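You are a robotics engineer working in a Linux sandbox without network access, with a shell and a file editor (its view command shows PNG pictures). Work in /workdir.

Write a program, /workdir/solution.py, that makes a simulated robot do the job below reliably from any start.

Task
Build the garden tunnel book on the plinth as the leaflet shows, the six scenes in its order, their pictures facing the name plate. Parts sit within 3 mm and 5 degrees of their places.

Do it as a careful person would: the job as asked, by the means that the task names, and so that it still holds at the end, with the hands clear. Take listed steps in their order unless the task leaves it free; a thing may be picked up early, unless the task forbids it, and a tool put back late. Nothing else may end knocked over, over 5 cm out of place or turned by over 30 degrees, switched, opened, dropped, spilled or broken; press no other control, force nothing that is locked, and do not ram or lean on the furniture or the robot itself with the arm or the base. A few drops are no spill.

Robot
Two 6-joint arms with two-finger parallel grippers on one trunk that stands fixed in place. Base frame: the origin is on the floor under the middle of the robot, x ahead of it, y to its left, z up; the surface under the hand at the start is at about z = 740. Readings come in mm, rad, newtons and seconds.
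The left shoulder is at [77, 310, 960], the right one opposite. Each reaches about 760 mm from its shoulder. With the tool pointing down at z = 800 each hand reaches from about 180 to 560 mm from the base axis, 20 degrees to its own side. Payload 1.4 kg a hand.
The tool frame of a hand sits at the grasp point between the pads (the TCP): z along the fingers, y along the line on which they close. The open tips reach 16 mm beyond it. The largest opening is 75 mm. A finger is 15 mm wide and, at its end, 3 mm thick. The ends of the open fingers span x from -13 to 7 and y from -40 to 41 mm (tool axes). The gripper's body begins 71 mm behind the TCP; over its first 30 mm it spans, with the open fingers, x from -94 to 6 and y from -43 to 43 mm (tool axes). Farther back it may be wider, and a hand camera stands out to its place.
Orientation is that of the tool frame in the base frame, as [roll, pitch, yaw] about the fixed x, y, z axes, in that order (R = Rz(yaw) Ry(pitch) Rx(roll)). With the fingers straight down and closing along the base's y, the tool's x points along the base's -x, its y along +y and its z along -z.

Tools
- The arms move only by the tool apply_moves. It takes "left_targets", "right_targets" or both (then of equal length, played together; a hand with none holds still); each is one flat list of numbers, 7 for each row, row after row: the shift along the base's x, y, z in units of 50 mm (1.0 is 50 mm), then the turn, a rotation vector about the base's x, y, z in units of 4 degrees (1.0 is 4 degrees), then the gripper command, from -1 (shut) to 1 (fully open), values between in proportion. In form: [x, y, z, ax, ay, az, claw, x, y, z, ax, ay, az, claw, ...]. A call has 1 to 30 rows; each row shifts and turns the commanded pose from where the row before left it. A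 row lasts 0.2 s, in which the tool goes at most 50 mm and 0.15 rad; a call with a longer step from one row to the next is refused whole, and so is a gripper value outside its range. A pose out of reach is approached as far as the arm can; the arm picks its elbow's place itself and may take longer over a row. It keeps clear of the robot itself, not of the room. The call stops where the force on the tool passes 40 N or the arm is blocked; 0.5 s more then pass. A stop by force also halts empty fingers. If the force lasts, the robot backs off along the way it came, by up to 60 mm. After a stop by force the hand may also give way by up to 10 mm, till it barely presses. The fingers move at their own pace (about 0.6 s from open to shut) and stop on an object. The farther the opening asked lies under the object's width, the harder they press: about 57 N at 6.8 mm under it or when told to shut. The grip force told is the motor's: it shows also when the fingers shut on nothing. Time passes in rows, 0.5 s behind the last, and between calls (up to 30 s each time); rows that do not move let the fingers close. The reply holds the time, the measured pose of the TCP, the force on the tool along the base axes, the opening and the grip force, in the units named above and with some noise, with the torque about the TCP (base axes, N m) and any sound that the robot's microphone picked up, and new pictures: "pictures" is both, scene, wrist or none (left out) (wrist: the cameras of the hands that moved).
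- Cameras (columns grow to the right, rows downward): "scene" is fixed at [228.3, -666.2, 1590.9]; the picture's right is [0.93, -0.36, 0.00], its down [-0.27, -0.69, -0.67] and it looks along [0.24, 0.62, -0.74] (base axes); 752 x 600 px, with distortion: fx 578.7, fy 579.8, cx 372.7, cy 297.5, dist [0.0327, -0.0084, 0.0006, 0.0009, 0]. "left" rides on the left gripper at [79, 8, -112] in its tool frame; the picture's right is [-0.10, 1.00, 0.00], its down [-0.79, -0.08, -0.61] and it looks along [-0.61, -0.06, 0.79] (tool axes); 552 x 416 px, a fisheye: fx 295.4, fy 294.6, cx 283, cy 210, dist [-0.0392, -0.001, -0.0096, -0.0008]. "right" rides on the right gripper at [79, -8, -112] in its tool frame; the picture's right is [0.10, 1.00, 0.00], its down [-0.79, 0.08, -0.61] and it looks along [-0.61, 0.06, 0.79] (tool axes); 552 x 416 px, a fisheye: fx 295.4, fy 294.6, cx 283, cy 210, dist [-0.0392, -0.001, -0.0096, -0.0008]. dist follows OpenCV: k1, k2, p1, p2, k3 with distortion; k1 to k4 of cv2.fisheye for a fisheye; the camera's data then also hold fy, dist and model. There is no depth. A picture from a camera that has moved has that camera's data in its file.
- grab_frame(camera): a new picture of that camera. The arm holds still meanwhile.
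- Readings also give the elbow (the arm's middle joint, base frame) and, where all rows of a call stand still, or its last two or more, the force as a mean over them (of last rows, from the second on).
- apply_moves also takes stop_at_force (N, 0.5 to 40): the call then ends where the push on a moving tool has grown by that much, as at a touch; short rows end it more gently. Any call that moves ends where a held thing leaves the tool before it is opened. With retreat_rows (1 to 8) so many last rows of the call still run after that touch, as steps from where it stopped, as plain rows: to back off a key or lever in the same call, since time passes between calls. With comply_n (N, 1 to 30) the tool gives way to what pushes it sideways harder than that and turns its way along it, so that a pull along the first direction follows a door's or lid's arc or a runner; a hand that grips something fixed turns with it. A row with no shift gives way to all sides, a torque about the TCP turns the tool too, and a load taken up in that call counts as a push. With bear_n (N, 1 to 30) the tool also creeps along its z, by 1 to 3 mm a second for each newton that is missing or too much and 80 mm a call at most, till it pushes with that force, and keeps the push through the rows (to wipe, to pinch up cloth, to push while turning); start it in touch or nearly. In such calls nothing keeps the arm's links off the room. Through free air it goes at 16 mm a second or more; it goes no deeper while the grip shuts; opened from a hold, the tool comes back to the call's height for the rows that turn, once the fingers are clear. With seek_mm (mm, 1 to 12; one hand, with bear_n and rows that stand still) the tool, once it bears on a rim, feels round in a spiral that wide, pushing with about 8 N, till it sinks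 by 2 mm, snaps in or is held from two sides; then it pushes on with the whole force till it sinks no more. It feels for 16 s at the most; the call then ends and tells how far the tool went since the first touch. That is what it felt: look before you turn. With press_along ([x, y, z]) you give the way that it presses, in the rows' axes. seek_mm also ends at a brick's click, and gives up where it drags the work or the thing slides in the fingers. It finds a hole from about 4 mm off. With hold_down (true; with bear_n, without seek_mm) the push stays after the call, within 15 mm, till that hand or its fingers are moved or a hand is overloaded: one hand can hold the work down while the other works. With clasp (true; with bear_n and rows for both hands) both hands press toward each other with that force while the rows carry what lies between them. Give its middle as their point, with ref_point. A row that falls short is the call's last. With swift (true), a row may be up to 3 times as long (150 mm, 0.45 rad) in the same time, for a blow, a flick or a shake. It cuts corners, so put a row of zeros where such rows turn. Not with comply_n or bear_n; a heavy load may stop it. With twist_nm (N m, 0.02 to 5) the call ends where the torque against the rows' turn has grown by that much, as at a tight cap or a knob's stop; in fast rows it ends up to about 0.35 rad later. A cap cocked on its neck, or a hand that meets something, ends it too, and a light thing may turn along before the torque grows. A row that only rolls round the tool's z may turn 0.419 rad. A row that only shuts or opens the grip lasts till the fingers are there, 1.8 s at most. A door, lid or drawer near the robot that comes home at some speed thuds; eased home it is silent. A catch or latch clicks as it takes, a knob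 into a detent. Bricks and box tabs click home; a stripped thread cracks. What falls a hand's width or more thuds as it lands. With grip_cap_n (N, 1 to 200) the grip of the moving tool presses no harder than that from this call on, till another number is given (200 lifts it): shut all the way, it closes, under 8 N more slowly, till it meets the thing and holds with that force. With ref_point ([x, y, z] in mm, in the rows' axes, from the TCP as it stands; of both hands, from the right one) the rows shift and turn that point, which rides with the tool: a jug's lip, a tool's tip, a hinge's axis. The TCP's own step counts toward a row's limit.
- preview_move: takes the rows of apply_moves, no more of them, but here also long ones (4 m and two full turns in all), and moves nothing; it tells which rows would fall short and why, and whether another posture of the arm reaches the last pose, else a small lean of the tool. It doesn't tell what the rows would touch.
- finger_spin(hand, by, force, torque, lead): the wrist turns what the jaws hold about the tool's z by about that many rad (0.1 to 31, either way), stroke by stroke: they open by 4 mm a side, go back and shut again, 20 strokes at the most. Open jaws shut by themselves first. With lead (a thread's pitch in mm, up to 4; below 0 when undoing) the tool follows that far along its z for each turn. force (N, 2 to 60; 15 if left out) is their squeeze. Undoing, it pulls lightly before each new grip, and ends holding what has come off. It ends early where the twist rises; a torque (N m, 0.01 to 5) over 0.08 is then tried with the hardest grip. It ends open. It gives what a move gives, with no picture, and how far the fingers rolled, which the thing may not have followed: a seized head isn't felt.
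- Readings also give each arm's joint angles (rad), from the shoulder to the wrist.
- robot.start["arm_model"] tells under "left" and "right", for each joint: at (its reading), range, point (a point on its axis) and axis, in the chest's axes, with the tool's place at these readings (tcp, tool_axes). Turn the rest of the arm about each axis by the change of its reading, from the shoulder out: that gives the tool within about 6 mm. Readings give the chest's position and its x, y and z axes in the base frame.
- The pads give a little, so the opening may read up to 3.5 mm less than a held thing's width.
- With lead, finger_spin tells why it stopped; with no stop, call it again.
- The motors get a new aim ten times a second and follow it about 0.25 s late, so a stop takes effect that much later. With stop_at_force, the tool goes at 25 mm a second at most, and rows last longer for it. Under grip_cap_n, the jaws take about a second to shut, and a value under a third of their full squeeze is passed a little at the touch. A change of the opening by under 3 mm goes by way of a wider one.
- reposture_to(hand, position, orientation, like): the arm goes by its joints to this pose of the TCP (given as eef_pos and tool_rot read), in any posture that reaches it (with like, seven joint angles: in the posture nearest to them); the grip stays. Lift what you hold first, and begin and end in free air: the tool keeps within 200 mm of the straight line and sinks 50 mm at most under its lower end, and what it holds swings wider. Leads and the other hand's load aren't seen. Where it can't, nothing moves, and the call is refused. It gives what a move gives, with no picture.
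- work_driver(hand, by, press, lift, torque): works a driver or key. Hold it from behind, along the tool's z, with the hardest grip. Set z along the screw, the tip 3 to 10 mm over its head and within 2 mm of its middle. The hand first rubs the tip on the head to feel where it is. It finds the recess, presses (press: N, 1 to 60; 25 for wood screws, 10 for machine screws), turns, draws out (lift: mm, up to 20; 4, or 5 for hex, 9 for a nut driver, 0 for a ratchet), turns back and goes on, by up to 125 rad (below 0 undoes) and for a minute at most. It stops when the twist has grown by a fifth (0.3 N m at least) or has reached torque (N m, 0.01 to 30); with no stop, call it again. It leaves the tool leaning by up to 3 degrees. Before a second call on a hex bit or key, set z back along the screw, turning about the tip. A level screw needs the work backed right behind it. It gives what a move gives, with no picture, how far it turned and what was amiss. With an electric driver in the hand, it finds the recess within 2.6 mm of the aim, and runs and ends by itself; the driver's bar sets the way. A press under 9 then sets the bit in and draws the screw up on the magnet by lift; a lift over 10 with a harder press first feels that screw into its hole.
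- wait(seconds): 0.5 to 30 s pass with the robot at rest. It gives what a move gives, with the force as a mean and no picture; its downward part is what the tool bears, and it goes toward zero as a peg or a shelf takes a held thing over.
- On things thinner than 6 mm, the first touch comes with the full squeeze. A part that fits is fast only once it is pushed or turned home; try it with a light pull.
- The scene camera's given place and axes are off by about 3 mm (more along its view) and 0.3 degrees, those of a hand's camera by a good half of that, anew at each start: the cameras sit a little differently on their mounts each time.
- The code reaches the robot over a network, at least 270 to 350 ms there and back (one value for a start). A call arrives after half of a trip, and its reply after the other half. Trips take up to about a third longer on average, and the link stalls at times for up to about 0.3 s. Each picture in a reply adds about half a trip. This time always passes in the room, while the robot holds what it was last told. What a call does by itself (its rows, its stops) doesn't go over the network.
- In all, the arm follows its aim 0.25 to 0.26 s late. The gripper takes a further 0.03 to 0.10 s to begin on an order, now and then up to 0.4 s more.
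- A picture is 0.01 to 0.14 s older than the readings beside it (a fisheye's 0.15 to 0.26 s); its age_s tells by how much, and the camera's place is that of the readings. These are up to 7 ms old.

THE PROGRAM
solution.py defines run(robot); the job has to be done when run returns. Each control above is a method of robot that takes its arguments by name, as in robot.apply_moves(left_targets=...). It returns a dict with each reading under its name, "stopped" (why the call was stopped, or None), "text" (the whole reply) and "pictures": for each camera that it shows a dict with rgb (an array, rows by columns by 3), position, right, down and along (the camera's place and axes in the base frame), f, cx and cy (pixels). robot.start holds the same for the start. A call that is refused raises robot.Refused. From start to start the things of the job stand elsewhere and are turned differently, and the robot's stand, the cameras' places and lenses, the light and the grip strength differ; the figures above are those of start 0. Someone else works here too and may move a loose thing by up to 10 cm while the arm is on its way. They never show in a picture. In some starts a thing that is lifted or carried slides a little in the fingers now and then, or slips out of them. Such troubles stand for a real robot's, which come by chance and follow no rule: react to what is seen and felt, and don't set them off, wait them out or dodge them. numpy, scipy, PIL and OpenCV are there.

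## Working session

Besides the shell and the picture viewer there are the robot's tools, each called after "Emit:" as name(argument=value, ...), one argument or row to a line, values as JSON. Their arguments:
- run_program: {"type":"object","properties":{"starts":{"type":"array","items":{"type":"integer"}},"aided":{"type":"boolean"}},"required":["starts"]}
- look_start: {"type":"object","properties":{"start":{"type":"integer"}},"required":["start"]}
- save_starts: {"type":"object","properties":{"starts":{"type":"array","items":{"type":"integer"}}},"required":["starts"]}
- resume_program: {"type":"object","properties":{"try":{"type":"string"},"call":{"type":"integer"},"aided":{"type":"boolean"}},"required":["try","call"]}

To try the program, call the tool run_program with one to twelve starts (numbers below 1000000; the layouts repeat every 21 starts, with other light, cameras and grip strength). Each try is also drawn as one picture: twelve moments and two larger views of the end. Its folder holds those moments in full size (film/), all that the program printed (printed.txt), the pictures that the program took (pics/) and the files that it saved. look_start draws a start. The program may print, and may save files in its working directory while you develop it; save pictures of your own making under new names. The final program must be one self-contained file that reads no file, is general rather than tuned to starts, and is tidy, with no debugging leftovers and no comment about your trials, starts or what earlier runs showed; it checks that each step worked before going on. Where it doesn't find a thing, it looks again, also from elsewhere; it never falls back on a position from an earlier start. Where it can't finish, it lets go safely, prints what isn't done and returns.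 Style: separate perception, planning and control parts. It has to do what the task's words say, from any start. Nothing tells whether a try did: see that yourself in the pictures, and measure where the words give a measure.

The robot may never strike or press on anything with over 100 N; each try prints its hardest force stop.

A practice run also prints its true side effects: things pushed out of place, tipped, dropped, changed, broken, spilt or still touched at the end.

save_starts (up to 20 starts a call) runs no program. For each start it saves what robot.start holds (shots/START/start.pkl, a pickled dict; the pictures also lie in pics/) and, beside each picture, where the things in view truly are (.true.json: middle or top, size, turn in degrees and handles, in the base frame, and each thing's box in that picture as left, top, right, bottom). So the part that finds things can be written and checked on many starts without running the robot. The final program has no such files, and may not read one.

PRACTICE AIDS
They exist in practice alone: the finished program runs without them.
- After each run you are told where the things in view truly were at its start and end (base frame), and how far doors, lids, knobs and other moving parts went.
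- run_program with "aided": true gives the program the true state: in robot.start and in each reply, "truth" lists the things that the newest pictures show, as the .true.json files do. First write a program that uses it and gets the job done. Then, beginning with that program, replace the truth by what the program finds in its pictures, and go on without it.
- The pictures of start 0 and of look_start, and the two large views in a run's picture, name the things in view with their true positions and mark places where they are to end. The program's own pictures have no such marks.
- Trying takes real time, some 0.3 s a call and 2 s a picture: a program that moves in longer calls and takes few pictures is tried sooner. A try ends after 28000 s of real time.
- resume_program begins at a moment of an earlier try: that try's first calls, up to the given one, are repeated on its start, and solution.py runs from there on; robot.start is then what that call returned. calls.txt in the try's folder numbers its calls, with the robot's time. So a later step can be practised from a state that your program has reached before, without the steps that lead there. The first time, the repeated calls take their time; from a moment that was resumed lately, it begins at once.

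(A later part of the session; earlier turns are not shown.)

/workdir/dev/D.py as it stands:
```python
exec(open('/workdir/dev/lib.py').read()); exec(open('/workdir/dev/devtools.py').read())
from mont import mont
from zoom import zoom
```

```bash
cd /workdir; ls; ls src dev; wc -l src/* dev/*.py; cat src/a_geometry.py src/b_models.py
```

```text
dev
pics
runs
shots
solution.py
src
start0
dev:
D.py
__pycache__
base.py
build.py
cal7.pkl
cfg.py
ctl.py
devtools.py
dims.py
e1.py
e2.py
e3.py
geo.py
kin.py
lib.py
lv.pkl
m1.py
m2.py
m3.py
m4.py
m5.py
m6.py
mont.py
t1.py
t2.py
t3.py
t4.py
tab.py
v
zoom.py

src:
a_geometry.py
b_models.py
c_perception.py
d_world.py
f_planning.py
g_control.py
   125 src/a_geometry.py
   101 src/b_models.py
   187 src/c_perception.py
   196 src/d_world.py
   173 src/f_planning.py
    67 src/g_control.py
     3 dev/D.py
    31 dev/base.py
     8 dev/build.py
     1 dev/cfg.py
    49 dev/ctl.py
   116 dev/devtools.py
    27 dev/dims.py
    32 dev/e1.py
    31 dev/e2.py
    61 dev/e3.py
   184 dev/geo.py
    31 dev/kin.py
   849 dev/lib.py
    37 dev/m1.py
    14 dev/m2.py
    20 dev/m3.py
    26 dev/m4.py
    14 dev/m5.py
    16 dev/m6.py
    16 dev/mont.py
    14 dev/t1.py
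     8 dev/t2.py
    15 dev/t3.py
     8 dev/t4.py
    10 dev/tab.py
    17 dev/zoom.py
  2487 total
"""Builds the garden tunnel book: two walls, six scenes, the roof and the crest.

Perception keeps one estimate of all parts and of both arms' errors, and corrects it by
fitting the parts' edges to each picture. Planning picks grips that the arms can reach.
Control moves the hands by that estimate. Lengths are in mm, angles in degrees, joints in rad.
"""
import itertools

import cv2
import numpy as np
from scipy.spatial import ConvexHull
from scipy.spatial.transform import Rotation

SIDES = ("left", "right")
TABLE = 740.0


# ---------------------------------------------------------------- geometry

def frame(rot=np.eye(3), pos=(0, 0, 0)):
    pose = np.eye(4)
    pose[:3, :3], pose[:3, 3] = rot, pos
    return pose


def shift(x=0.0, y=0.0, z=0.0):
    return frame(pos=(x, y, z))


def step(six):
    """The pose of a shift and a rotation vector."""
    return frame(cv2.Rodrigues(np.radians(np.asarray(six[3:], float)))[0], six[:3])


def unstep(pose):
    return np.r_[pose[:3, 3], Rotation.from_matrix(pose[:3, :3]).as_rotvec(degrees=True)]


def turn(x=0.0, y=0.0, z=0.0):
    return step((0, 0, 0, x, y, z))


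def inv(pose):
    return frame(pose[:3, :3].T, -pose[:3, :3].T @ pose[:3, 3])


def apply(pose, points):
    return np.asarray(points, float) @ pose[:3, :3].T + pose[:3, 3]


def skew(v):
    return np.array([[0, -v[2], v[1]], [v[2], 0, -v[0]], [-v[1], v[0], 0]])


def adjoint(pose):
    """Turns a small motion given in a pose's own axes into one of the base frame."""
    rot = pose[:3, :3]
    return np.block([[rot, np.radians(skew(pose[:3, 3]) @ rot)], [np.zeros((3, 3)), rot]])


def gap(a, b):
    """Distance and angle between two poses."""
    six = unstep(inv(a) @ b)
    return np.linalg.norm(six[:3]), np.linalg.norm(six[3:])


def blend(a, b, share):
    six = unstep(inv(a) @ b)
    return a @ step(six * share)


def heading(pose):
    return np.degrees(np.arctan2(pose[1, 0], pose[0, 0]))


DOWN = turn(y=180)


class Arm:
    """Kinematics of one arm as its motors read it."""
    WRIST = (-45, 0, -166)
    SHOULDER, UPPER, FORE, LINK, BEND = 20.0, 264.0, 252.2, 74.1, 0.2402
    MOVING = [0, 1, 3, 4, 5, 6]

    def __init__(self, model, chest):
        self.at, self.range, points, axes = (
            np.array(model[key], float)[self.MOVING] for key in ("at", "range", "point", "axis"))
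        self.points = points + chest
        self.axes = axes / np.linalg.norm(axes, axis=1, keepdims=True)
        self.base = self.points[0]
        self.tool = frame(Rotation.from_matrix(np.transpose(model["tool_axes"])).as_matrix(),
                          np.add(model["tcp"], chest))

    def chain(self, joints):
        """The tool's pose, and a point and the direction of each joint's axis."""
        pose, points, axes = np.eye(4), [], []
        for point, axis, angle in zip(self.points, self.axes, joints - self.at):
            points.append(apply(pose, point))
            axes.append(pose[:3, :3] @ axis)
            rot = cv2.Rodrigues(axis * angle)[0]
            pose = pose @ frame(rot, point - rot @ point)
        return pose @ self.tool, np.array(points), np.array(axes)

    def solve(self, pose):
        """Joint angles for a pose of the tool, and how far they stay from their limits."""
        hand = self.axes[0, 2]
        wrist = apply(pose, self.WRIST) - self.base
        swing = np.arctan2(wrist[1], wrist[0])
        out = np.array([np.cos(swing), np.sin(swing), 0])
        across = np.array([-out[1], out[0], 0])
        along = pose[:3, 2]
        lean = np.arcsin(np.clip(along @ across, -1, 1))
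        pitch = np.arctan2(along @ out, along[2]) % (2 * np.pi)
        far = wrist @ out - self.SHOULDER - self.LINK * np.sin(pitch)
        high = wrist[2] + self.base[2] - self.points[1, 2] - self.LINK * np.cos(pitch)
        span = (far ** 2 + high ** 2 - self.UPPER ** 2 - self.FORE ** 2) / (2 * self.UPPER * self.FORE)
        elbow = np.arccos(np.clip(span, -1, 1))
        lift = np.arctan2(far, high) - np.arctan2(self.FORE * np.sin(elbow),
                                                  self.UPPER + self.FORE * np.cos(elbow))
        unrolled = skew(across) @ along
        roll = np.arctan2(skew(unrolled) @ pose[:3, 0] @ along, unrolled @ pose[:3, 0])
        bend = elbow + self.BEND
        joints = np.array([hand * swing, lift, bend, pitch - lift - bend, np.pi / 2 - hand * lean, hand * roll])
        room = min((joints - self.range[:, 0]).min(), (self.range[:, 1] - joints).min(), 2 * (0.98 - span))
        return joints, room


# ---------------------------------------------------------------- the parts' shapes

COLOURS = dict(
    table=(135, 160, 135), board=(100, 95, 100), rim=(190, 140, 90), holder=(215, 150, 90),
    wood=(135, 88, 62), brass=(250, 215, 80), slot=(35, 20, 13), wall=(225, 210, 185),
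    groove=(105, 92, 75), roof=(85, 140, 85), ridge=(14, 24, 14), gold=(185, 135, 35),
    blue=(95, 140, 185), yellow=(215, 170, 40), green=(70, 140, 50), purple=(95, 50, 125),
    pink=(205, 85, 120), cream=(215, 200, 165), gripper=(10, 10, 10))


def corners(xs, ys, zs):
    return list(itertools.product(xs, ys, zs))


def box(colour, xs, ys, zs):
    return colour, corners(xs, ys, zs)


def both(half):
    return -half, half


def plinth_pieces():
    return [box("wood", both(79.75), both(63.65), (1.65, 12)), box("wood", both(74), both(60), (12, 26)),
            box("brass", both(30), (-60.5, -60), (14.5, 24.5)),
            box("slot", (49.08, 57), both(40), (25, 26.02)), box("slot", (-57, -49.08), both(40), (25, 26.02))]


def wall_pieces(t=8, W=15, hl=50, zb=14, zt=90, zr=86, zf=81.4, g=1.6, gf=4.0, pitch=16, ty=20, ty2=17.6, tx2=2.1, ztt=100, zc=96, by=39.5, he=48):
    h = t / 2
    P = [box("wall", both(h), both(hl), (zb, zt))]
    P.append(("wall", corners(both(h), both(ty), (zt, zc)) + corners(both(tx2), both(ty2), (ztt,))))
    P.append(("wall", corners(both(h), both(by), (3, zb)) + corners(both(2), both(by - 1.5), (0,))))
    c = (np.arange(6) - 2.5) * pitch
    for i in range(7):
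        lo = (-hl, -he) if i == 0 else (c[i - 1] + g, c[i - 1] + gf)
        hi = (hl, he) if i == 6 else (c[i] - g, c[i] - gf)
        P.append(("wall", corners((h, W - h), (lo[0], hi[0]), (zb, zf)) + corners((h, W - h), (lo[1], hi[1]), (zr,))))
    P += [box("groove", (h, W - h - .05), (y - g, y + g), (zb, zf - 4)) for y in c]
    return P


def roof_pieces(A=66, B=54, t=6, xi=48.4, xo=57.4, l=20.6, wx=40.2, w0=15, w1=46.9, b0=12.4, b1=15.5, rx=31.8, ry=12, H=22, sx=15.3, sy=2.35):
    z = (0, t)
    P = [box("roof", both(wx), both(w0), z), box("roof", both(rx), both(ry), (t, H)), box("ridge", both(sx), both(sy), (H - 1, H + .02))]
    for s in (-1, 1):
        P += [box("roof", both(wx), (s * w1, s * B), z), box("roof", (s * wx, s * xi), both(B), z), box("roof", (s * xo, s * A), both(B), z)]
        for u in (-1, 1):
            P += [box("roof", (s * xi, s * xo), (u * l, u * B), z), box("roof", (s * b0, s * b1), (u * w0, u * w1), z)]
    return P


def holder(x, y, a, b, z0, z1):
    return box("holder", (x - a, x + a), (y - b, y + b), (z0, z1))


def lboard_pieces(A=130, B=95, t=6.7, hx=70, y0=-66, dy=44, a=54.7, b=7.6, H=17.3, wx0=-105.3, wx1=-50, wy=0, wa=9.7, wb=46, WH=23):
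    return [box("board", both(A), both(B), (t - .3, t)), box("rim", both(A), both(B), (0, t - .3))] + [holder(hx, y0 + dy * i, a, b, t, H) for i in range(4)] + [holder(x, wy, wa, wb, t, WH) for x in (wx0, wx1)]


def rboard_pieces(A=130, B=95, t=6.7, hx=-72.3, y0=-43.5, y1=22.5, a=54.7, b=7.6, H=17.3, cx=58.2, cy=65.8, ca=21.8, cb=8.1, CH=19):
    return [box("board", both(A), both(B), (t - .3, t)), box("rim", both(A), both(B), (0, t - .3))] + [holder(hx, y, a, b, t, H) for y in (y0, y1)] + [holder(cx, cy, ca, cb, t, CH)]


def sheet(colour, outline, half):
    return colour, [(x, y, z) for x, z in outline for y in both(half)]


def scene_pieces(colour, A=48, H=73.6, t=1.1, s=37, top=67):
    if colour == "blue":
        return [box(colour, both(A), both(t), (0, H))]
    sill = dict(yellow=32, green=21).get(colour, 10)
    cutouts = dict(
        yellow=[[(-20, 32), (-20, 42), (-6, 56), (8, 42), (8, 32)]],
        green=[[(x - 2.5, 21), (x - 2.5, 31), (x, 34), (x + 2.5, 31), (x + 2.5, 21)] for x in range(-33, 34, 11)],
        purple=[[(-s, 10), (-22, 10), (-22, 58), (-12, top), (-s, top)]],
        pink=[[(s, 10), (25, 10), (26, 58), (17, top), (s, top)]],
        cream=[[(k * x, z) for x, z in part] for k in (-1, 1)
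               for part in ([(s, 44), (29, 60), (s, 60)], [(s, 60), (29, 60), (12, top), (s, top)])])
    return [box(colour, (-A, -s), both(t), (0, H)), box(colour, (s, A), both(t), (0, H)),
            box(colour, both(s), both(t), (top, H)), box(colour, both(s), both(t), (0, sill)),
            *(sheet(colour, outline, t) for outline in cutouts[colour])]


def crest_pieces():
    return [box("gold", both(15), both(2), (0, 14)), ("gold", corners(both(15), both(2), (14, 44)) + corners(both(22.5), both(2), (30,)) + corners((0,), both(2), (47,)))]


def finger_pieces(sign):
    """One finger from its tip upward; its pad lies in the plane y = 0."""
    cuts = [(15, 5.75, -6.5, 0.1, 0.1, 2.8), (-12.8, 6.7, -28.4, 0.45, 0.45, 7.0),
            (-51, 7.0, -66, 2.8, 4.1, 22.5), (-66, 7.0, -96, 3.7, 4.1, 24.5)]
    rings = [[(front, sign * a, z), (back, sign * b, z), *corners((front, back), (sign * thick,), (z,))]
             for z, front, back, a, b, thick in cuts]
    return [("gripper", low + high) for low, high in zip(rings, rings[1:])]


def palm_pieces():
    return [box("gripper", (-96, 7), both(46), (-101, -57))]
```

```bash
cd /workdir; cat src/c_perception.py src/d_world.py
```

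```text
# ---------------------------------------------------------------- perception: pictures and edges

def tone(rgb):
    """Brightness and two hues as logarithms: their steps do not depend on the light."""
    log = np.log(np.asarray(rgb, np.float32) + 12)
    red, green, blue = log[..., 0], log[..., 1], log[..., 2]
    return np.stack([(red + green + blue) / 3, 2 * (red - green), 1.5 * ((red + green) / 2 - blue)], -1)


class Picture:
    """A picture of a hand's fisheye camera."""
    RADIUS = 283

    def __init__(self, data):
        self.rgb = data["rgb"].astype(np.float32)
        self.focal = np.array([data["f"], data["fy"]])
        self.centre = np.array([data["cx"], data["cy"]])
        self.dist = np.array(data["dist"], float)
        axes = np.transpose([data["right"], data["down"], data["along"]])
        self.pose = frame(Rotation.from_matrix(axes).as_matrix(), data["position"])

    def stretch(self, angle):
        square, k = np.minimum(angle, 1.3) ** 2, self.dist
        return 1 + square * (k[0] + square * (k[1] + square * (k[2] + square * k[3])))

    def project(self, points):
        off = np.hypot(points[..., 0], points[..., 1]) + 1e-9
        angle = np.arctan2(off, points[..., 2])
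        return points[..., :2] * (angle * self.stretch(angle) / off)[..., None] * self.focal + self.centre

    def rays(self, pixels):
        flat = (pixels - self.centre) / self.focal
        off = angle = np.linalg.norm(flat, axis=-1, keepdims=True) + 1e-9
        for _ in range(6):
            angle = off / self.stretch(angle)
        return np.concatenate([flat * np.sin(angle) / off, np.cos(angle)], -1)

    def shows(self, pixels):
        size = self.rgb.shape[1::-1]
        inside = ((pixels > 3) & (pixels < np.subtract(size, 4))).all(-1)
        return inside & (np.linalg.norm(pixels - self.centre, axis=-1) < self.RADIUS)

    def sample(self, pixels):
        pixels = pixels.astype(np.float32)
        return cv2.remap(self.rgb, pixels[..., 0], pixels[..., 1], cv2.INTER_LINEAR,
                         borderMode=cv2.BORDER_REPLICATE)

    def edges(self, pixels, normals, steps, reach):
        """Along each normal: where edges lie, and how well each matches the expected step of tone."""
        offsets = np.arange(-reach - 2, reach + 2.01, 0.5)
        lines = pixels[:, None] + offsets[:, None] * normals[:, None]
        aside = (normals[:, ::-1] * (1, -1))[:, None]
        profile = sum(self.sample(lines + k * aside) for k in (-1, 0, 1)) / 3
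        tones = tone(profile)
        change = tones[:, 4:] - tones[:, :-4]
        size = np.linalg.norm(steps, axis=1, keepdims=True)
        match = np.einsum("nsc,nc->ns", change, steps / size)
        likeness = match / (np.linalg.norm(change, axis=2) + 0.02)
        slope = np.linalg.norm(profile[:, 4:] - profile[:, :-4], axis=2) * (match > 0)
        before, here, after = slope[:, :-2], slope[:, 1:-1], slope[:, 2:]
        fine = np.clip(0.25 * (after - before) / np.maximum(2 * here - after - before, 1e-6), -0.5, 0.5)
        quality = np.clip((match - 0.04) / (0.35 * size), 0, 1) * np.clip((likeness - 0.3) / 0.4, 0, 1)
        return offsets[3:-3] + fine, quality[:, 1:-1] * ((here > before) & (here >= after))


class Shape:
    """A solid made of convex pieces, with points along its edges."""
    SPACING = 2.5

    def __init__(self, pieces):
        self.hulls = [np.array(vertices, float) for _, vertices in pieces]
        self.colours = np.array([COLOURS[colour] for colour, _ in pieces], np.float32)
        every = np.concatenate(self.hulls)
        self.low, self.high = every.min(0) - 0.1, every.max(0) + 0.1
        self.middle = (self.low + self.high) / 2
        planes, points, tangents = [], [], []
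        self.tags = []  # DEV
        for vertices in self.hulls:
            hull = ConvexHull(vertices)
            planes.append(np.unique(hull.equations.round(6) + 0.0, axis=0))
            for (face, corner), other in np.ndenumerate(hull.neighbors):
                if other > face and hull.equations[face, :3] @ hull.equations[other, :3] < 0.9999:
                    a, b = vertices[np.delete(hull.simplices[face], corner)]
                    length = np.linalg.norm(b - a)
                    count = round(length / self.SPACING)
                    points += [a + (b - a) * (k + 0.5) / count for k in range(count)]
                    tangents += [(b - a) / length] * count
                    self.tags += [(len(planes) - 1, *np.delete(hull.simplices[face], corner), (k + .5) / count) for k in range(count)]  # DEV
        most = max(map(len, planes))
        self.planes = np.array([np.resize(p, (most, 4)) for p in planes], np.float32)
        self.points, self.tangents = np.array(points), np.array(tangents)

    def cast(self, origin, rays):
        """The rays that hit, with depth, colour and normal of each hit."""
        with np.errstate(divide="ignore", invalid="ignore"):
            a, b = (self.low - origin) / rays, (self.high - origin) / rays
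            near = np.flatnonzero(np.maximum(np.minimum(a, b).max(1), 0) < np.maximum(a, b).min(1))
            normals = self.planes[..., :3]
            slope = normals.transpose(1, 0, 2) @ rays[near].T.astype(np.float32)
            depth = -(normals @ origin.astype(np.float32) + self.planes[..., 3]).T[..., None] / slope
        entries = np.where(slope < 0, depth, -np.inf)
        entry, leave = entries.max(0), np.where(slope >= 0, depth, np.inf).min(0)
        entry = np.where((entry < leave) & (entry > 0), entry, np.inf)
        hit = np.flatnonzero(np.isfinite(entry.min(0)))
        piece = entry[:, hit].argmin(0)
        face = entries[:, piece, hit].argmax(0)
        return near[hit], entry[piece, hit], self.colours[piece], normals[piece, face]

    def clearance(self, points):
        """About how far each point lies outside the solid."""
        return (self.planes[..., :3] @ points.T + self.planes[..., 3:]).max(1).min(0)


def cast(solids, camera, rays):
    """Depth and expected colour along a camera's rays; solids are pairs of shape and pose."""
    depth = (TABLE - 5 - camera[2, 3]) / np.minimum(rays @ camera[2, :3], -1e-6)
    colour = np.tile(np.float32(COLOURS["table"]), (len(rays), 1))
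    for shape, pose in solids:
        local = inv(pose) @ camera
        index, far, paint, normal = shape.cast(local[:3, 3], rays @ local[:3, :3].T)
        front = far < depth[index]
        shade = 0.62 + 0.38 * np.clip(normal[front] @ pose[2, :3], -0.5, 1)
        depth[index[front]], colour[index[front]] = far[front], paint[front] * shade[:, None]
    return depth, colour


def visible_edges(picture, camera, solids, shape, pose):
    """Indices of a shape's edge points that should show, and the step of tone across each."""
    local = inv(camera) @ pose
    points = apply(local, shape.points)
    pixels = picture.project(points)
    index = np.flatnonzero(picture.shows(pixels))
    far = np.linalg.norm(points[index], axis=1)
    index = index[cast(solids, camera, points[index] / far[:, None])[0] > far - 0.4]
    along = picture.project(points[index] + shape.tangents[index] @ local[:3, :3].T) - pixels[index]
    normals = along[:, ::-1] * (-1, 1) / (np.linalg.norm(along, axis=1, keepdims=True) + 1e-9)
    beside = np.concatenate([pixels[index] + k * normals for k in (-1.6, -0.4, 0.4, 1.6)])
    tones = tone(cast(solids, camera, picture.rays(beside))[1]).reshape(4, -1, 3)
    steps = tones[2] - tones[1]
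    size = np.linalg.norm(steps, axis=1)
    clean = (size > 0.2) & (np.linalg.norm(tones[3] - tones[0] - steps, axis=1) < 0.5 * size)
    return index[clean], steps[clean]


class Outline:
    """One body's visible edge points in one picture, and the edges found near them."""

    def __init__(self, body, picture, camera, solids, mask):
        self.body, self.picture = body, picture
        pose = body.pose()
        index, steps = visible_edges(picture, camera, solids, body.shape, pose)
        pixels = picture.project(apply(inv(camera) @ pose, body.shape.points[index]))
        free = ~mask[pixels[:, 1].astype(int), pixels[:, 0].astype(int)] | isinstance(body, Finger)
        self.index, self.steps = index[free], steps[free]

    def search(self, camera, spread, limit):
        """Looks for edges as far as the uncertainty of the body's pose, or the limit in pixels, allows."""
        shape, picture = self.body.shape, self.picture
        local = inv(camera) @ self.body.pose()
        own = shape.points[self.index]
        points = apply(local, own)
        self.pixels = picture.project(points)
        moves = np.stack([picture.project(points + 0.01 * axis) - self.pixels for axis in local[:3, :3].T], 1) / 0.01
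        along = np.einsum("nc,ncp->np", shape.tangents[self.index], moves)
        length = np.linalg.norm(along, axis=1) + 1e-9
        self.normals = along[:, ::-1] * (-1, 1) / length[:, None]
        across = np.einsum("ncp,np->nc", moves, self.normals)
        self.slopes = np.c_[across, np.radians(np.cross(own - shape.middle, across))]
        self.share = np.minimum(length, 1)
        self.width = np.clip(np.sqrt(((self.slopes @ spread) * self.slopes).sum(1)), 0.6, limit)
        self.places, self.quality = picture.edges(self.pixels, self.normals, self.steps,
                                                  int(2.5 * self.width.max() + 2))

    def match(self, motion):
        """Information on the body's pose from the edges nearest to where a small motion puts it."""
        expected = self.slopes @ motion
        nearness = np.exp(-0.5 * ((self.places - expected[:, None]) / (1.5 * self.width[:, None])) ** 2)
        best = np.arange(len(expected)), (self.quality * nearness).argmax(1)
        found, quality = self.places[best], self.quality[best]
        miss = found - expected
        self.hits = (np.abs(miss) < 1) & (quality > 0.3)
        self.score = self.share @ self.hits / self.share.sum()
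        self.found, self.expected, self.good = found, expected, quality  # DEV
        weight = quality * self.share / (1 + (miss / self.width) ** 2) ** 2 / (2 * self.width) ** 2
        return (self.slopes.T * weight) @ self.slopes, (self.slopes.T * weight) @ found


# ---------------------------------------------------------------- perception: the estimate

class Body:
    """A rigid thing whose pose is estimated relative to what carries it."""

    def __init__(self, world, name, pieces=None):
        self.world, self.name = world, name
        self.shape = Shape(pieces) if pieces else None
        self.rows = world.add_rows(np.zeros(6))
        self.parent = self.anchor = self.pivot = None

    def put(self, parent, local, doubt, pivot=np.eye(4)):
        """Starts the body's estimate anew; the doubt is about the axes of its pivot."""
        self.parent, self.anchor, self.pivot = parent, local @ pivot, inv(pivot)
        self.world.reset(self.rows, doubt)

    def local(self):
        return self.anchor @ step(self.world.state[self.rows]) @ self.pivot

    def pose(self):
        return self.parent.pose() @ self.local() if self.parent else self.local()

    def motions(self):
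        """How each number of the estimate moves the body."""
        if not self.parent:
            motions, carrier = np.zeros((6, len(self.world.state))), np.eye(4)
        else:
            motions, carrier = self.parent.motions(), self.parent.pose()
        motions[:, self.rows] += adjoint(carrier @ self.anchor @ shift(*self.world.state[self.rows][:3]))
        return motions


class Finger(Body):
    pass


class Hand:
    """A tool's true pose: its reading, corrected for the errors of the arm's foot, joints and links."""
    OFFSET, SAG, STRETCH = [2.5] * 6, [0.7] * 3, [1.0] * 3
    PLAY = np.array([0.08, 0.08, 0.08, 0.12, 0.12, 0.15])

    def __init__(self, world, side, start):
        self.world, self.side = world, side
        self.arm = Arm(start["arm_model"][side], np.array(start["chest position"]))
        self.foot = Body(world, side + " foot")
        self.foot.put(None, shift(*self.arm.base), (4, 4, 4, 1, 1, 1))
        self.rows = world.add_rows(np.r_[self.OFFSET, self.PLAY, self.SAG, self.STRETCH])
        self.shape = Shape(palm_pieces())
        self.fingers = [Finger(world, side + " finger", finger_pieces(sign)) for sign in (-1, 1)]
        self.reading = self.joints = self.opening = self.known = None
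        self.read(start)
        self.camera = Body(world, side + " camera")
        self.camera.put(self, inv(self.reading) @ Picture(start["pictures"][side]).pose, (1.5, 1.5, 1.5, 0.2, 0.2, 0.2))

    def read(self, reply):
        joints = np.array(reply[self.side + "_joint angles"])[Arm.MOVING]
        if self.joints is not None:
            self.world.fade(self.rows[6:12], np.exp(-np.sqrt(np.abs(joints - self.joints).max() / 0.5)), self.PLAY)
        rot = Rotation.from_euler("xyz", reply[self.side + "_tool_rot"]).as_matrix()
        self.joints, self.reading, self.known = joints, frame(rot, reply[self.side + "_eef_pos"]), None
        self.opening = reply[self.side + "_opening"]
        for finger, sign in zip(self.fingers, (-1, 1)):
            finger.put(self, shift(y=sign * self.opening / 2), (0.2, 0.4, 0.2, 0.1, 0.1, 0.1))

    def correct(self, reading, joints):
        """The true pose for a reading, and how the arm's errors move it."""
        errors = self.world.state[self.rows]
        plain, points, axes = self.arm.chain(joints)
        levers = np.cross(axes[1:4], apply(plain, (-45, 0, -110)) - points[1:4])[:, 2] / (-400, -250, -100)
        angles = errors[:6] + errors[6:12] + np.r_[0, levers * errors[12:15], 0, 0]
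        bent, points, axes = self.arm.chain(joints + np.radians(angles))
        links = np.diff(points[1:5], axis=0)
        links /= np.linalg.norm(links, axis=1, keepdims=True)
        foot = self.foot.pose() @ inv(self.foot.anchor)
        turns = np.r_[np.radians(np.cross(points, axes)).T, axes.T]
        motions = np.c_[turns, turns, turns[:, 1:4] * levers, np.r_[links.T, np.zeros((3, 3))]]
        return foot @ shift(*errors[15:] @ links) @ bent @ inv(plain) @ reading, adjoint(foot) @ motions

    def current(self):
        if self.known is None or self.known[0] is not self.world.state:
            self.known = self.world.state, self.correct(self.reading, self.joints)
        return self.known[1]

    def pose(self):
        return self.current()[0]

    def motions(self):
        motions = self.foot.motions()
        motions[:, self.rows] = self.current()[1]
        return motions

    def reading_for(self, pose):
        """The reading at which the tool truly has this pose."""
        reading = pose
        for _ in range(3):
            reading = reading @ inv(self.correct(reading, self.arm.solve(reading)[0])[0]) @ pose
        return reading


class World:
    """A Kalman filter over the arms' errors and all things' poses."""
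    MISFIT = np.array([0.15, 0.15, 0.15, 0.15, 0.15, 0.15])
    LIMITS = (14, 10, 7, 5, 3.3, 2.2, 1.4, 0.9, 0.6)

    def __init__(self, start):
        self.state, self.spread = np.zeros(0), np.zeros((0, 0))
        self.hands = {side: Hand(self, side, start) for side in SIDES}
        self.things = {}

    def add(self, name, pieces):
        self.things[name] = Body(self, name, pieces)
        return self.things[name]

    def add_rows(self, doubt):
        rows = len(self.state) + np.arange(len(doubt))
        self.state, self.spread = np.pad(self.state, (0, len(rows))), np.pad(self.spread, (0, len(rows)))
        self.reset(rows, doubt)
        return rows

    def fade(self, rows, kept, doubt):
        """Keeps only a share of what is known about these rows."""
        self.state = self.state.copy()
        self.state[rows] *= kept
        self.spread[rows] *= kept
        self.spread[:, rows] *= kept
        self.spread[rows, rows] += (1 - kept ** 2) * np.square(doubt)

    def reset(self, rows, doubt):
        self.fade(rows, 0, doubt)

    def loosen(self, body, doubt):
        self.spread[body.rows, body.rows] += np.square(doubt)

    def placed(self):
        return [body for body in self.things.values() if body.anchor is not None]

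    def solids(self):
        hands = list(self.hands.values())
        return [(body.shape, body.pose()) for body in self.placed() + hands + hands[0].fingers + hands[1].fingers]

    def mask(self, hand, picture):
        """The pixels that the camera's own gripper may cover."""
        mask = np.zeros(picture.rgb.shape[:2], np.uint8)
        view = inv(hand.camera.pose())
        for body in hand.fingers + [hand]:
            pixels = picture.project(apply(view @ body.pose(), body.shape.points))
            cv2.fillConvexPoly(mask, cv2.convexHull(pixels.round().astype(np.int32)), 1)
        return cv2.dilate(mask, np.ones((5, 5), np.uint8)) > 0

    def relative(self, bodies, viewer):
        """How the estimate moves each body, about its own middle, relative to the viewer."""
        own = viewer.motions()
        return np.concatenate([adjoint(inv(body.pose() @ shift(*body.shape.middle))) @ (body.motions() - own)
                               for body in bodies])

    def outlines(self, hand, picture, bodies):
        camera, solids, mask = hand.camera.pose(), self.solids(), self.mask(hand, picture)
        found = [Outline(body, picture, camera, solids, mask) for body in bodies]
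        return [outline for outline in found if len(outline.index) > 8]

    def observe(self, hand, picture, bodies):
        """Fits the bodies' edges to a picture, coarse to fine. Returns the outline of each body in view."""
        prior, outlines, moved, widest = self.state, [], np.inf, np.inf
        for limit in self.LIMITS:
            if limit > 1.5 * widest:
                continue
            if moved > 0.7:
                outlines, moved = self.outlines(hand, picture, bodies), 0
            if not outlines:
                self.state = prior
                return {}
            links = self.relative([outline.body for outline in outlines], hand.camera)
            spread = links @ self.spread @ links.T + np.diag(np.tile(self.MISFIT ** 2, len(outlines)))
            blocks = [slice(6 * k, 6 * k + 6) for k in range(len(outlines))]
            for outline, block in zip(outlines, blocks):
                outline.search(hand.camera.pose(), spread[block, block], limit)
            widest = max(outline.width.max() for outline in outlines)
            before, motion = links @ (self.state - prior), np.zeros(len(spread))
            info, pull = np.zeros_like(spread), np.zeros(len(spread))
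            for _ in range(5):
                for outline, block in zip(outlines, blocks):
                    trust = 1.0
                    info[block, block], pull[block] = outline.match(motion[block])
                    if limit < 1 and outline.score < 0.3:
                        info[block, block], pull[block] = 0, 0
                gain = np.linalg.inv(np.eye(len(spread)) + info @ spread)
                change = gain @ (pull + info @ before)
                motion = spread @ change - before
            self.state = prior + self.spread @ links.T @ change
            moved += max(np.abs(outline.slopes @ motion[block]).max() for outline, block in zip(outlines, blocks))
        shared = links @ self.spread
        self.spread = self.spread - shared.T @ gain @ info @ shared
        self.spread = (self.spread + self.spread.T) / 2
        return {outline.body: outline for outline in outlines}
```

```bash
cd /workdir; cat src/f_planning.py src/g_control.py; cat dev/e3.py dev/cfg.py dev/t4.py
```

```text
# ---------------------------------------------------------------- planning

SCENES = ("blue", "yellow", "green", "purple", "pink", "cream")   # from the back to the name plate
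TIP = 15.0
ROOM = 0.04


class Handle:
    """Where fingertips take a part: x lies along the pads, y across them and z points up."""

    def __init__(self, pose, width, below, play):
        self.pose, self.width, self.below, self.play = pose, width, below, play

    def tool(self, flip=0, tilt=0, lean=0):
        return self.pose @ turn(z=flip) @ turn(x=lean) @ turn(y=-tilt) @ DOWN @ shift(z=-TIP)


def handle_of(name):
    if name in SCENES:
        return Handle(shift(z=61), 2.2, 13, 9)
    if name == "crest":
        return Handle(shift(z=31), 4, 16, 10)
    if name == "roof":
        return Handle(shift(z=9), 24, 13, 12)
    return Handle(shift(3.5, 0, 72) @ turn(z=90), 15, 28, 8)


def room_at(hand, pose):
    return hand.arm.solve(hand.reading_for(pose))[1]


def hand_points(hand, opening):
    """Points on the gripper and its camera, in the tool's frame."""
    fingers = [finger.shape.points[::3] + (0, sign * opening / 2, 0) for finger, sign in zip(hand.fingers, (-1, 1))]
    lens = hand.camera.anchor[:3, 3] + corners((-10, 22), both(15), (-25, 6))
    return np.concatenate(fingers + [hand.shape.points[::3], lens])


def clearance(world, points, spared=()):
    """How far points stay from the table and from all things but the spared ones."""
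    least = points[:, 2].min() - TABLE
    for body in world.placed():
        if body not in spared:
            local = apply(inv(body.pose()), points)
            local = local[((local > body.shape.low - 40) & (local < body.shape.high + 40)).all(1)]
            if len(local):
                least = min(least, body.shape.clearance(local).min())
    return least


def rise(hand, pose, load, height):
    """Readings that lift the tool until its load is above a height, leaning the hand as its reach demands."""
    start = hand.reading_for(pose)
    middle = apply(start, (load.min(0) + load.max(0)) / 2)
    out = apply(start, Arm.WRIST)[:2] - hand.arm.base[:2]
    axis = np.array([out[1], -out[0], 0]) / np.linalg.norm(out)
    error = pose @ inv(start)
    path, lean = [start], 0
    while apply(error @ path[-1], load)[:, 2].min() < height:
        while True:
            reading = shift(*middle) @ step(np.r_[0, 0, 12 * len(path), lean * axis]) @ shift(*-middle) @ start
            if hand.arm.solve(reading)[1] > ROOM or lean >= 50:
                break
            lean += 1
        path.append(reading)
    return path


def bridge(hand, start, goal, load):
    """Readings between two others, by way of the joints, on which the load keeps its height."""
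    a, b = hand.arm.solve(start)[0], hand.arm.solve(goal)[0]
    count = int(np.abs(b - a).max() / 0.05) + 1
    floor = min(apply(reading, load)[:, 2].min() for reading in (start, goal))
    path = [hand.arm.chain(a + (b - a) * k / count)[0] for k in range(1, count)]
    return [shift(z=max(0, floor - apply(reading, load)[:, 2].min())) @ reading for reading in path]


def route(world, hand, goal, part=None):
    """Readings that take the tool over all things to a pose."""
    load = np.array(corners(both(7), both(hand.opening / 2 + 3), (TIP,)))
    if part:
        load = apply(part.local(), corners(*zip(part.shape.low, part.shape.high)))
    tops = [apply(body.pose(), corners(*zip(body.shape.low, body.shape.high)))[:, 2].max()
            for body in world.placed() if body is not part]
    height = max(tops, default=TABLE + 110) + 14
    up, down = rise(hand, hand.pose(), load, height), rise(hand, goal, load, height)
    return up[1:] + bridge(hand, up[-1], down[-1], load) + down[::-1]


def view_pose(target, yaw, pitch, distance, aim=22):
    """A tool pose whose camera has the target just above the fingertips."""
    pose = turn(z=yaw) @ turn(y=-pitch) @ DOWN
    ray = np.array([-np.sin(np.radians(aim)), 0, np.cos(np.radians(aim))])
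    return shift(*target) @ pose @ shift(*-(distance * ray + (79, 0, -112)))


class Seat:
    """Where a part belongs. Its mouth is the pose at which the part begins to enter."""

    def __init__(self, carrier, local, depth, guides=()):
        self.carrier, self.local, self.depth, self.guides = carrier, local, depth, guides

    def mouth(self):
        pose = self.carrier.pose() @ self.local @ shift(z=self.depth)
        if self.guides:
            a, b = (apply(inv(pose) @ body.pose(), point) for body, point in self.guides)
            pose = pose @ shift(*(a + b)[:2] / 2) @ turn(z=np.degrees(np.arctan((a - b)[1] / (a - b)[0])))
        return pose

    def pose(self):
        return self.mouth() @ shift(z=-self.depth)


def seats_of(world, name):
    things = world.things
    plinth = things["plinth"]
    walls = [wall for wall in (things["wall1"], things["wall2"]) if wall.parent is plinth]
    if name in SCENES:
        y = 40 - 16 * SCENES.index(name)
        guides = [(wall, (4, y * np.sign(wall.local()[1, 1]), 88)) for wall in walls]
        return [Seat(plinth, shift(0, y, 26), 76, guides)]
    if name == "roof":
        guides = [(wall, (0, 0, 98)) for wall in walls]
        return [Seat(plinth, shift(z=102) @ turn(z=yaw), 10, guides) for yaw in (0, 180)]
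    if name == "crest":
        roof = things["roof"]
        return [Seat(roof, turn(z=0 if roof.local()[0, 0] > 0 else 180) @ shift(z=9), 13)]
    slots = [turn(z=yaw) @ shift(-53, 0, 12) for yaw in (0, 180)]
    return [Seat(plinth, slot, 14) for slot in slots if all(gap(slot, wall.local())[0] > 50 for wall in walls)]


class Grip:
    def __init__(self, hand, handle, flip, tilt, lean, seat, cost):
        self.hand, self.handle, self.seat, self.cost = hand, handle, seat, cost
        self.flip, self.tilt, self.lean = flip, tilt, lean
        self.taken, self.held = handle.tool(flip, tilt, lean), handle.tool(flip, tilt)


def plan_grip(world, part, seats):
    """The easiest way to take a part and bring it to one of its seats."""
    handle, pose, options = handle_of(part.name), part.pose(), []
    for hand, flip, tilt in itertools.product(world.hands.values(), (0, 180), range(-15, 36, 5)):
        for lean in sorted(range(-16, 17, 2), key=abs):
            tool = pose @ handle.tool(flip, tilt, lean)
            room = min(room_at(hand, tool), room_at(hand, shift(z=10) @ tool))
            if room > ROOM or room < -1.2:
                break
        if room < ROOM or clearance(world, apply(tool, hand_points(hand, handle.width + 2 * handle.play)), [part]) < 2:
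            continue
        for seat in seats:
            low, high = (shift(z=z) @ seat.pose() @ handle.tool(flip, tilt) for z in (0, seat.depth + 12))
            far = min(room_at(hand, low), room_at(hand, high))
            free = clearance(world, apply(low, hand_points(hand, handle.width + 7)), [part])
            if far > ROOM and free > 1.5:
                cost = abs(tilt - 8) / 10 + abs(lean) / 2 + 10 * max(0, 0.15 - room) + 10 * max(0, 0.25 - far)
                options.append(Grip(hand, handle, flip, tilt, lean, seat, cost))
    return min(options, key=lambda grip: grip.cost, default=None)


def plan_watch(world, hand, mouth):
    """Where the idle hand has a good view of a part's face at the mouth of its seat."""
    sign = 1 if hand.side == "right" else -1
    target = mouth[:3, 3] + (0, 0, 10)
    poses = [view_pose(target, sign * yaw, pitch, 340) for yaw in range(30, 131, 10) for pitch in (35, 25)]
    poses = [pose for pose in poses if room_at(hand, pose) > 0.1]

    def merit(pose):
        ray = target - apply(pose, (79, 0, -112))
        return min(abs(ray @ mouth[:3, 1]) / 340, 0.6) + 0.3 * abs(ray[1]) / 340

    return max(poses, key=merit, default=None)


# ---------------------------------------------------------------- control: moving and looking

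class Driver:
    """Moves the hands to true poses and keeps the estimate up to date."""
    ROW_MM, ROW_DEG, OPEN = 40.0, 7.5, 75.0

    def __init__(self, robot, world):
        self.robot, self.world = robot, world
        self.jaws = {side: self.OPEN for side in SIDES}
        self.reply = robot.start

    def take(self, reply):
        self.reply = reply
        for hand in self.world.hands.values():
            hand.read(reply)

    def play(self, hand, readings, rest=0, **options):
        """Sends the steps along these readings. Returns why the arm stopped early, if it did."""
        claw = 2 * self.jaws[hand.side] / self.OPEN - 1
        rows = []
        for a, b in zip([hand.reading] + readings, readings):
            spin = Rotation.from_matrix(b[:3, :3] @ a[:3, :3].T).as_rotvec(degrees=True)
            rows.append([*(b[:3, 3] - a[:3, 3]) / 50, *spin / 4, claw])
        rows += [[0] * 6 + [claw]] * rest
        for first in range(0, len(rows), 30):
            targets = {hand.side + "_targets": np.ravel(rows[first:first + 30]).tolist()}
            self.take(self.robot.apply_moves(**targets, **options))
            if self.reply["stopped"]:
                break
        return self.reply["stopped"]

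    def line(self, hand, pose, pace=ROW_MM, **options):
        goal = hand.reading_for(pose)
        far, angle = gap(hand.reading, goal)
        count = int(max(far / pace, angle / self.ROW_DEG * self.ROW_MM / max(pace, 10))) + 1
        return self.play(hand, [blend(hand.reading, goal, (k + 1) / count) for k in range(count)], **options)

    def follow(self, hand, readings, **options):
        """Plays a path with as few rows as keep close to it."""
        fine = [hand.reading]
        for reading in readings:
            start = fine[-1]
            far, angle = gap(start, reading)
            count = int(max(far / self.ROW_MM, angle / self.ROW_DEG) * 4) + 1
            fine += [blend(start, reading, (k + 1) / count) for k in range(count)]
        rows = [hand.reading]
        for k in range(1, len(fine) - 1):
            far, angle = gap(rows[-1], fine[k + 1])
            bend = np.linalg.norm(rows[-1][:3, 3] - fine[k][:3, 3]) + gap(fine[k], fine[k + 1])[0] - far
            if far > self.ROW_MM or angle > self.ROW_DEG or bend > 0.7:
                rows.append(fine[k])
        return self.play(hand, rows[1:] + fine[-1:], **options)

    def travel(self, hand, pose, part=None):
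        return self.follow(hand, route(self.world, hand, pose, part), rest=1)

    def grip(self, hand, opening, **options):
        self.jaws[hand.side] = opening
        self.play(hand, [], rest=2, **options)

    def snap(self, hand):
        return Picture(self.robot.grab_frame(camera=hand.side)["pictures"][hand.side])

    def look(self, hand, bodies=None):
        return self.world.observe(hand, self.snap(hand), bodies or self.world.placed())
def seen(o,*bs): return ' '.join('%s %d/%.2f'%(b.name[:6],len(o[b].index),o[b].score) if b in o else b.name+' -' for b in bs)
def pick(w,d,part,g):
    H=g.hand; h=g.handle; d.robot.tag='pick_'+part.name
    d.jaws[H.side]=h.width+2*h.play
    over=lambda z:shift(z=z)@part.pose()@g.taken
    top=rise(H,over(0),np.array([[0,0,TIP]]),over(0)[2,3]-TIP+h.below+14)[-1]
    d.travel(H,H.correct(top,H.arm.solve(top)[0])[0])
    o=d.look(H,w.placed()+H.fingers); print(' above',seen(o,part,*H.fingers))
    path=rise(H,over(0),np.array([[0,0,TIP]]),over(0)[2,3]-TIP+h.below+3)[::-1]
    d.play(H,path[:1],rest=1); d.play(H,path[1:],rest=1); o=d.look(H,w.placed()+H.fingers); e=unstep(inv(over(0))@H.pose()); print(' at',e,seen(o,part,*H.fingers))
    if np.abs(e[:3]).max()>1: d.line(H,over(0),rest=1)
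    d.grip(H,0,grip_cap_n=CAP(part,g)); print(' shut',state(d,H))
    six=unstep(inv(inv(g.taken)@h.pose)@inv(H.pose())@part.pose()@h.pose)*(1,0,1,0,1,0)
    up=part.pose()[:3,2]
    part.put(H,inv(g.held)@h.pose@step(six)@inv(h.pose),(1.5,.4,1.5,1.5,2,.8),h.pose)
    d.line(H,shift(*up*10)@H.pose(),pace=5); print(' pull',state(d,H))
    path=rise(H,H.pose(),np.array([[0,0,TIP]]),H.pose()[2,3]-TIP+10); d.play(H,path[1:],rest=1)
    if g.lean: d.grip(H,0,grip_cap_n=30)
    o=d.look(H); print(' lifted',state(d,H),seen(o,part),unstep(inv(inv(g.held)@h.pose)@part.local()@h.pose))
def CAP(part,g): return 8 if g.lean else 30
def place(w,d,part,g):
    H=g.hand; O=[x for x in w.hands.values() if x is not H][0]; h=g.handle; seat=g.seat; d.robot.tag='place_'+part.name
    goal=lambda z:seat.mouth()@shift(z=z)@inv(part.local())
    T=plan_watch(w,O,seat.mouth()@h.pose@shift(z=-h.pose[2,3])); d.jaws[O.side]=75
    if gap(T,O.pose())[0]>25: d.travel(O,T)
    d.travel(H,goal(12),part); w.loosen(part,(2,.2,2,.5,3,.3))
    def both(tag):
        o=d.look(O); s=seen(o,part); o=d.look(H); e=unstep(inv(seat.mouth())@part.pose()); print(' ',tag,e,s,seen(o,part,seat.carrier),'F',d.reply[H.side+'_ft_force'],'inhand',unstep(inv(inv(g.held)@h.pose)@part.local()@h.pose)); return e
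    both('over')
    for z in (6,2.5):
        d.line(H,goal(z),pace=4,rest=1); e=both('z%g'%z)
    d.line(H,goal(-min(12,seat.depth-2)),pace=3,rest=1); w.loosen(part,(.5,.1,1,.3,1,.2)); e=both('in')
    d.line(H,goal(-seat.depth+.5),pace=8,rest=1); w.loosen(part,(.5,.1,1,.3,1,.2)); e=both('down')
    assert e[2]<-seat.depth+4
    d.grip(H,h.width+7); part.put(seat.carrier,seat.local,(.7,.7,.5,.8,.8,.5))
    path=rise(H,H.pose(),np.array([[0,0,TIP]]),H.pose()[2,3]-TIP+h.below+25); d.follow(H,path[1:],rest=1)
    o=d.look(O); print(' seated',unstep(inv(seat.local)@part.local()),seen(o,part))
def drag(w,d):
    P=w.things['plinth']; R=w.hands['right']; d.robot.tag='drag'
    G=lambda:P.pose()@shift(65.5,0,31)@turn(z=90)@DOWN
    d.jaws['right']=22; d.travel(R,shift(z=25)@G()); d.look(R); d.line(R,shift(z=15)@G(),rest=1); d.line(R,G(),pace=4,rest=1); d.grip(R,0,grip_cap_n=200)
    rel=inv(R.pose())@P.pose(); tgt=shift(310,0,740)@turn(z=heading(P.pose()))
    d.line(R,shift(-25)@tgt@inv(rel),pace=10); d.line(R,shift(20)@R.pose(),pace=10,rest=1)
    T=R.pose()@rel; P.put(None,shift(*T[:2,3],740)@turn(z=heading(T)),(6,6,.1,.05,.05,6)); print(state(d,R)); d.grip(R,22); print(state(d,R)); d.line(R,shift(z=60)@R.pose(),pace=15,rest=1); o=d.look(R); print(unstep(P.pose()),seen(o,P))
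ORDER=['wall1','wall2',*SCENES,'roof','crest']
def run(robot):
    if RESUME: rec,w,d=restore(RESUME,robot)
    else: rec=Rec(robot); w=truth_world(robot.start); d=Driver(rec,w)
    L,R=w.hands['left'],w.hands['right']; Th=w.things
    try:
        if not RESUME:
            for H in (L,R): w.observe(H,Picture(robot.start['pictures'][H.side]),w.placed()+H.fingers)
            for H,b,sg in ((L,'lboard',-1),(R,'rboard',1)):
                home=H.pose()
                for T in (view_pose(Th[b].pose()[:3,3],0,20,340),view_pose(Th[b].pose()[:3,3],sg*60,5,340),view_pose((400,0,740),sg*70,10,340)): d.travel(H,T); d.look(H,w.placed()+H.fingers)
                if H is L: d.travel(H,home)
            drag(w,d); checkpoint('dragged',rec,w,d)
        for n in ORDER[FIRST:LAST]:
            t=time.time(); g=plan_grip(w,Th[n],seats_of(w,n)); print(n,g.hand.side,g.flip,g.tilt,g.lean,round(g.cost,1),'%.1fs'%(time.time()-t))
            pick(w,d,Th[n],g); place(w,d,Th[n],g); checkpoint(n,rec,w,d)
    finally: rec.save()
RESUME=None; FIRST=0; LAST=3
from D import *
w,V=replay('runs/006_start10',upto=26); Th=w.things
Th['plinth'].put(None,shift(310,0,740)@turn(z=-93),np.ones(6))
for n in ['wall1','wall2',*SCENES,'roof','crest']:
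    t=time.time(); g=plan_grip(w,Th[n],seats_of(w,n)); 
    if not g: print(n,None); continue
    O=[x for x in w.hands.values() if x is not g.hand][0]; h=g.handle; T=plan_watch(w,O,g.seat.mouth()@h.pose@shift(z=-h.pose[2,3]))
    print(n,g.hand.side,g.flip,g.tilt,g.lean,round(g.cost,1),'%.1fs'%(time.time()-t),T[:3,3],heading(T)); Th[n].put(g.seat.carrier,g.seat.local,np.ones(6))
```

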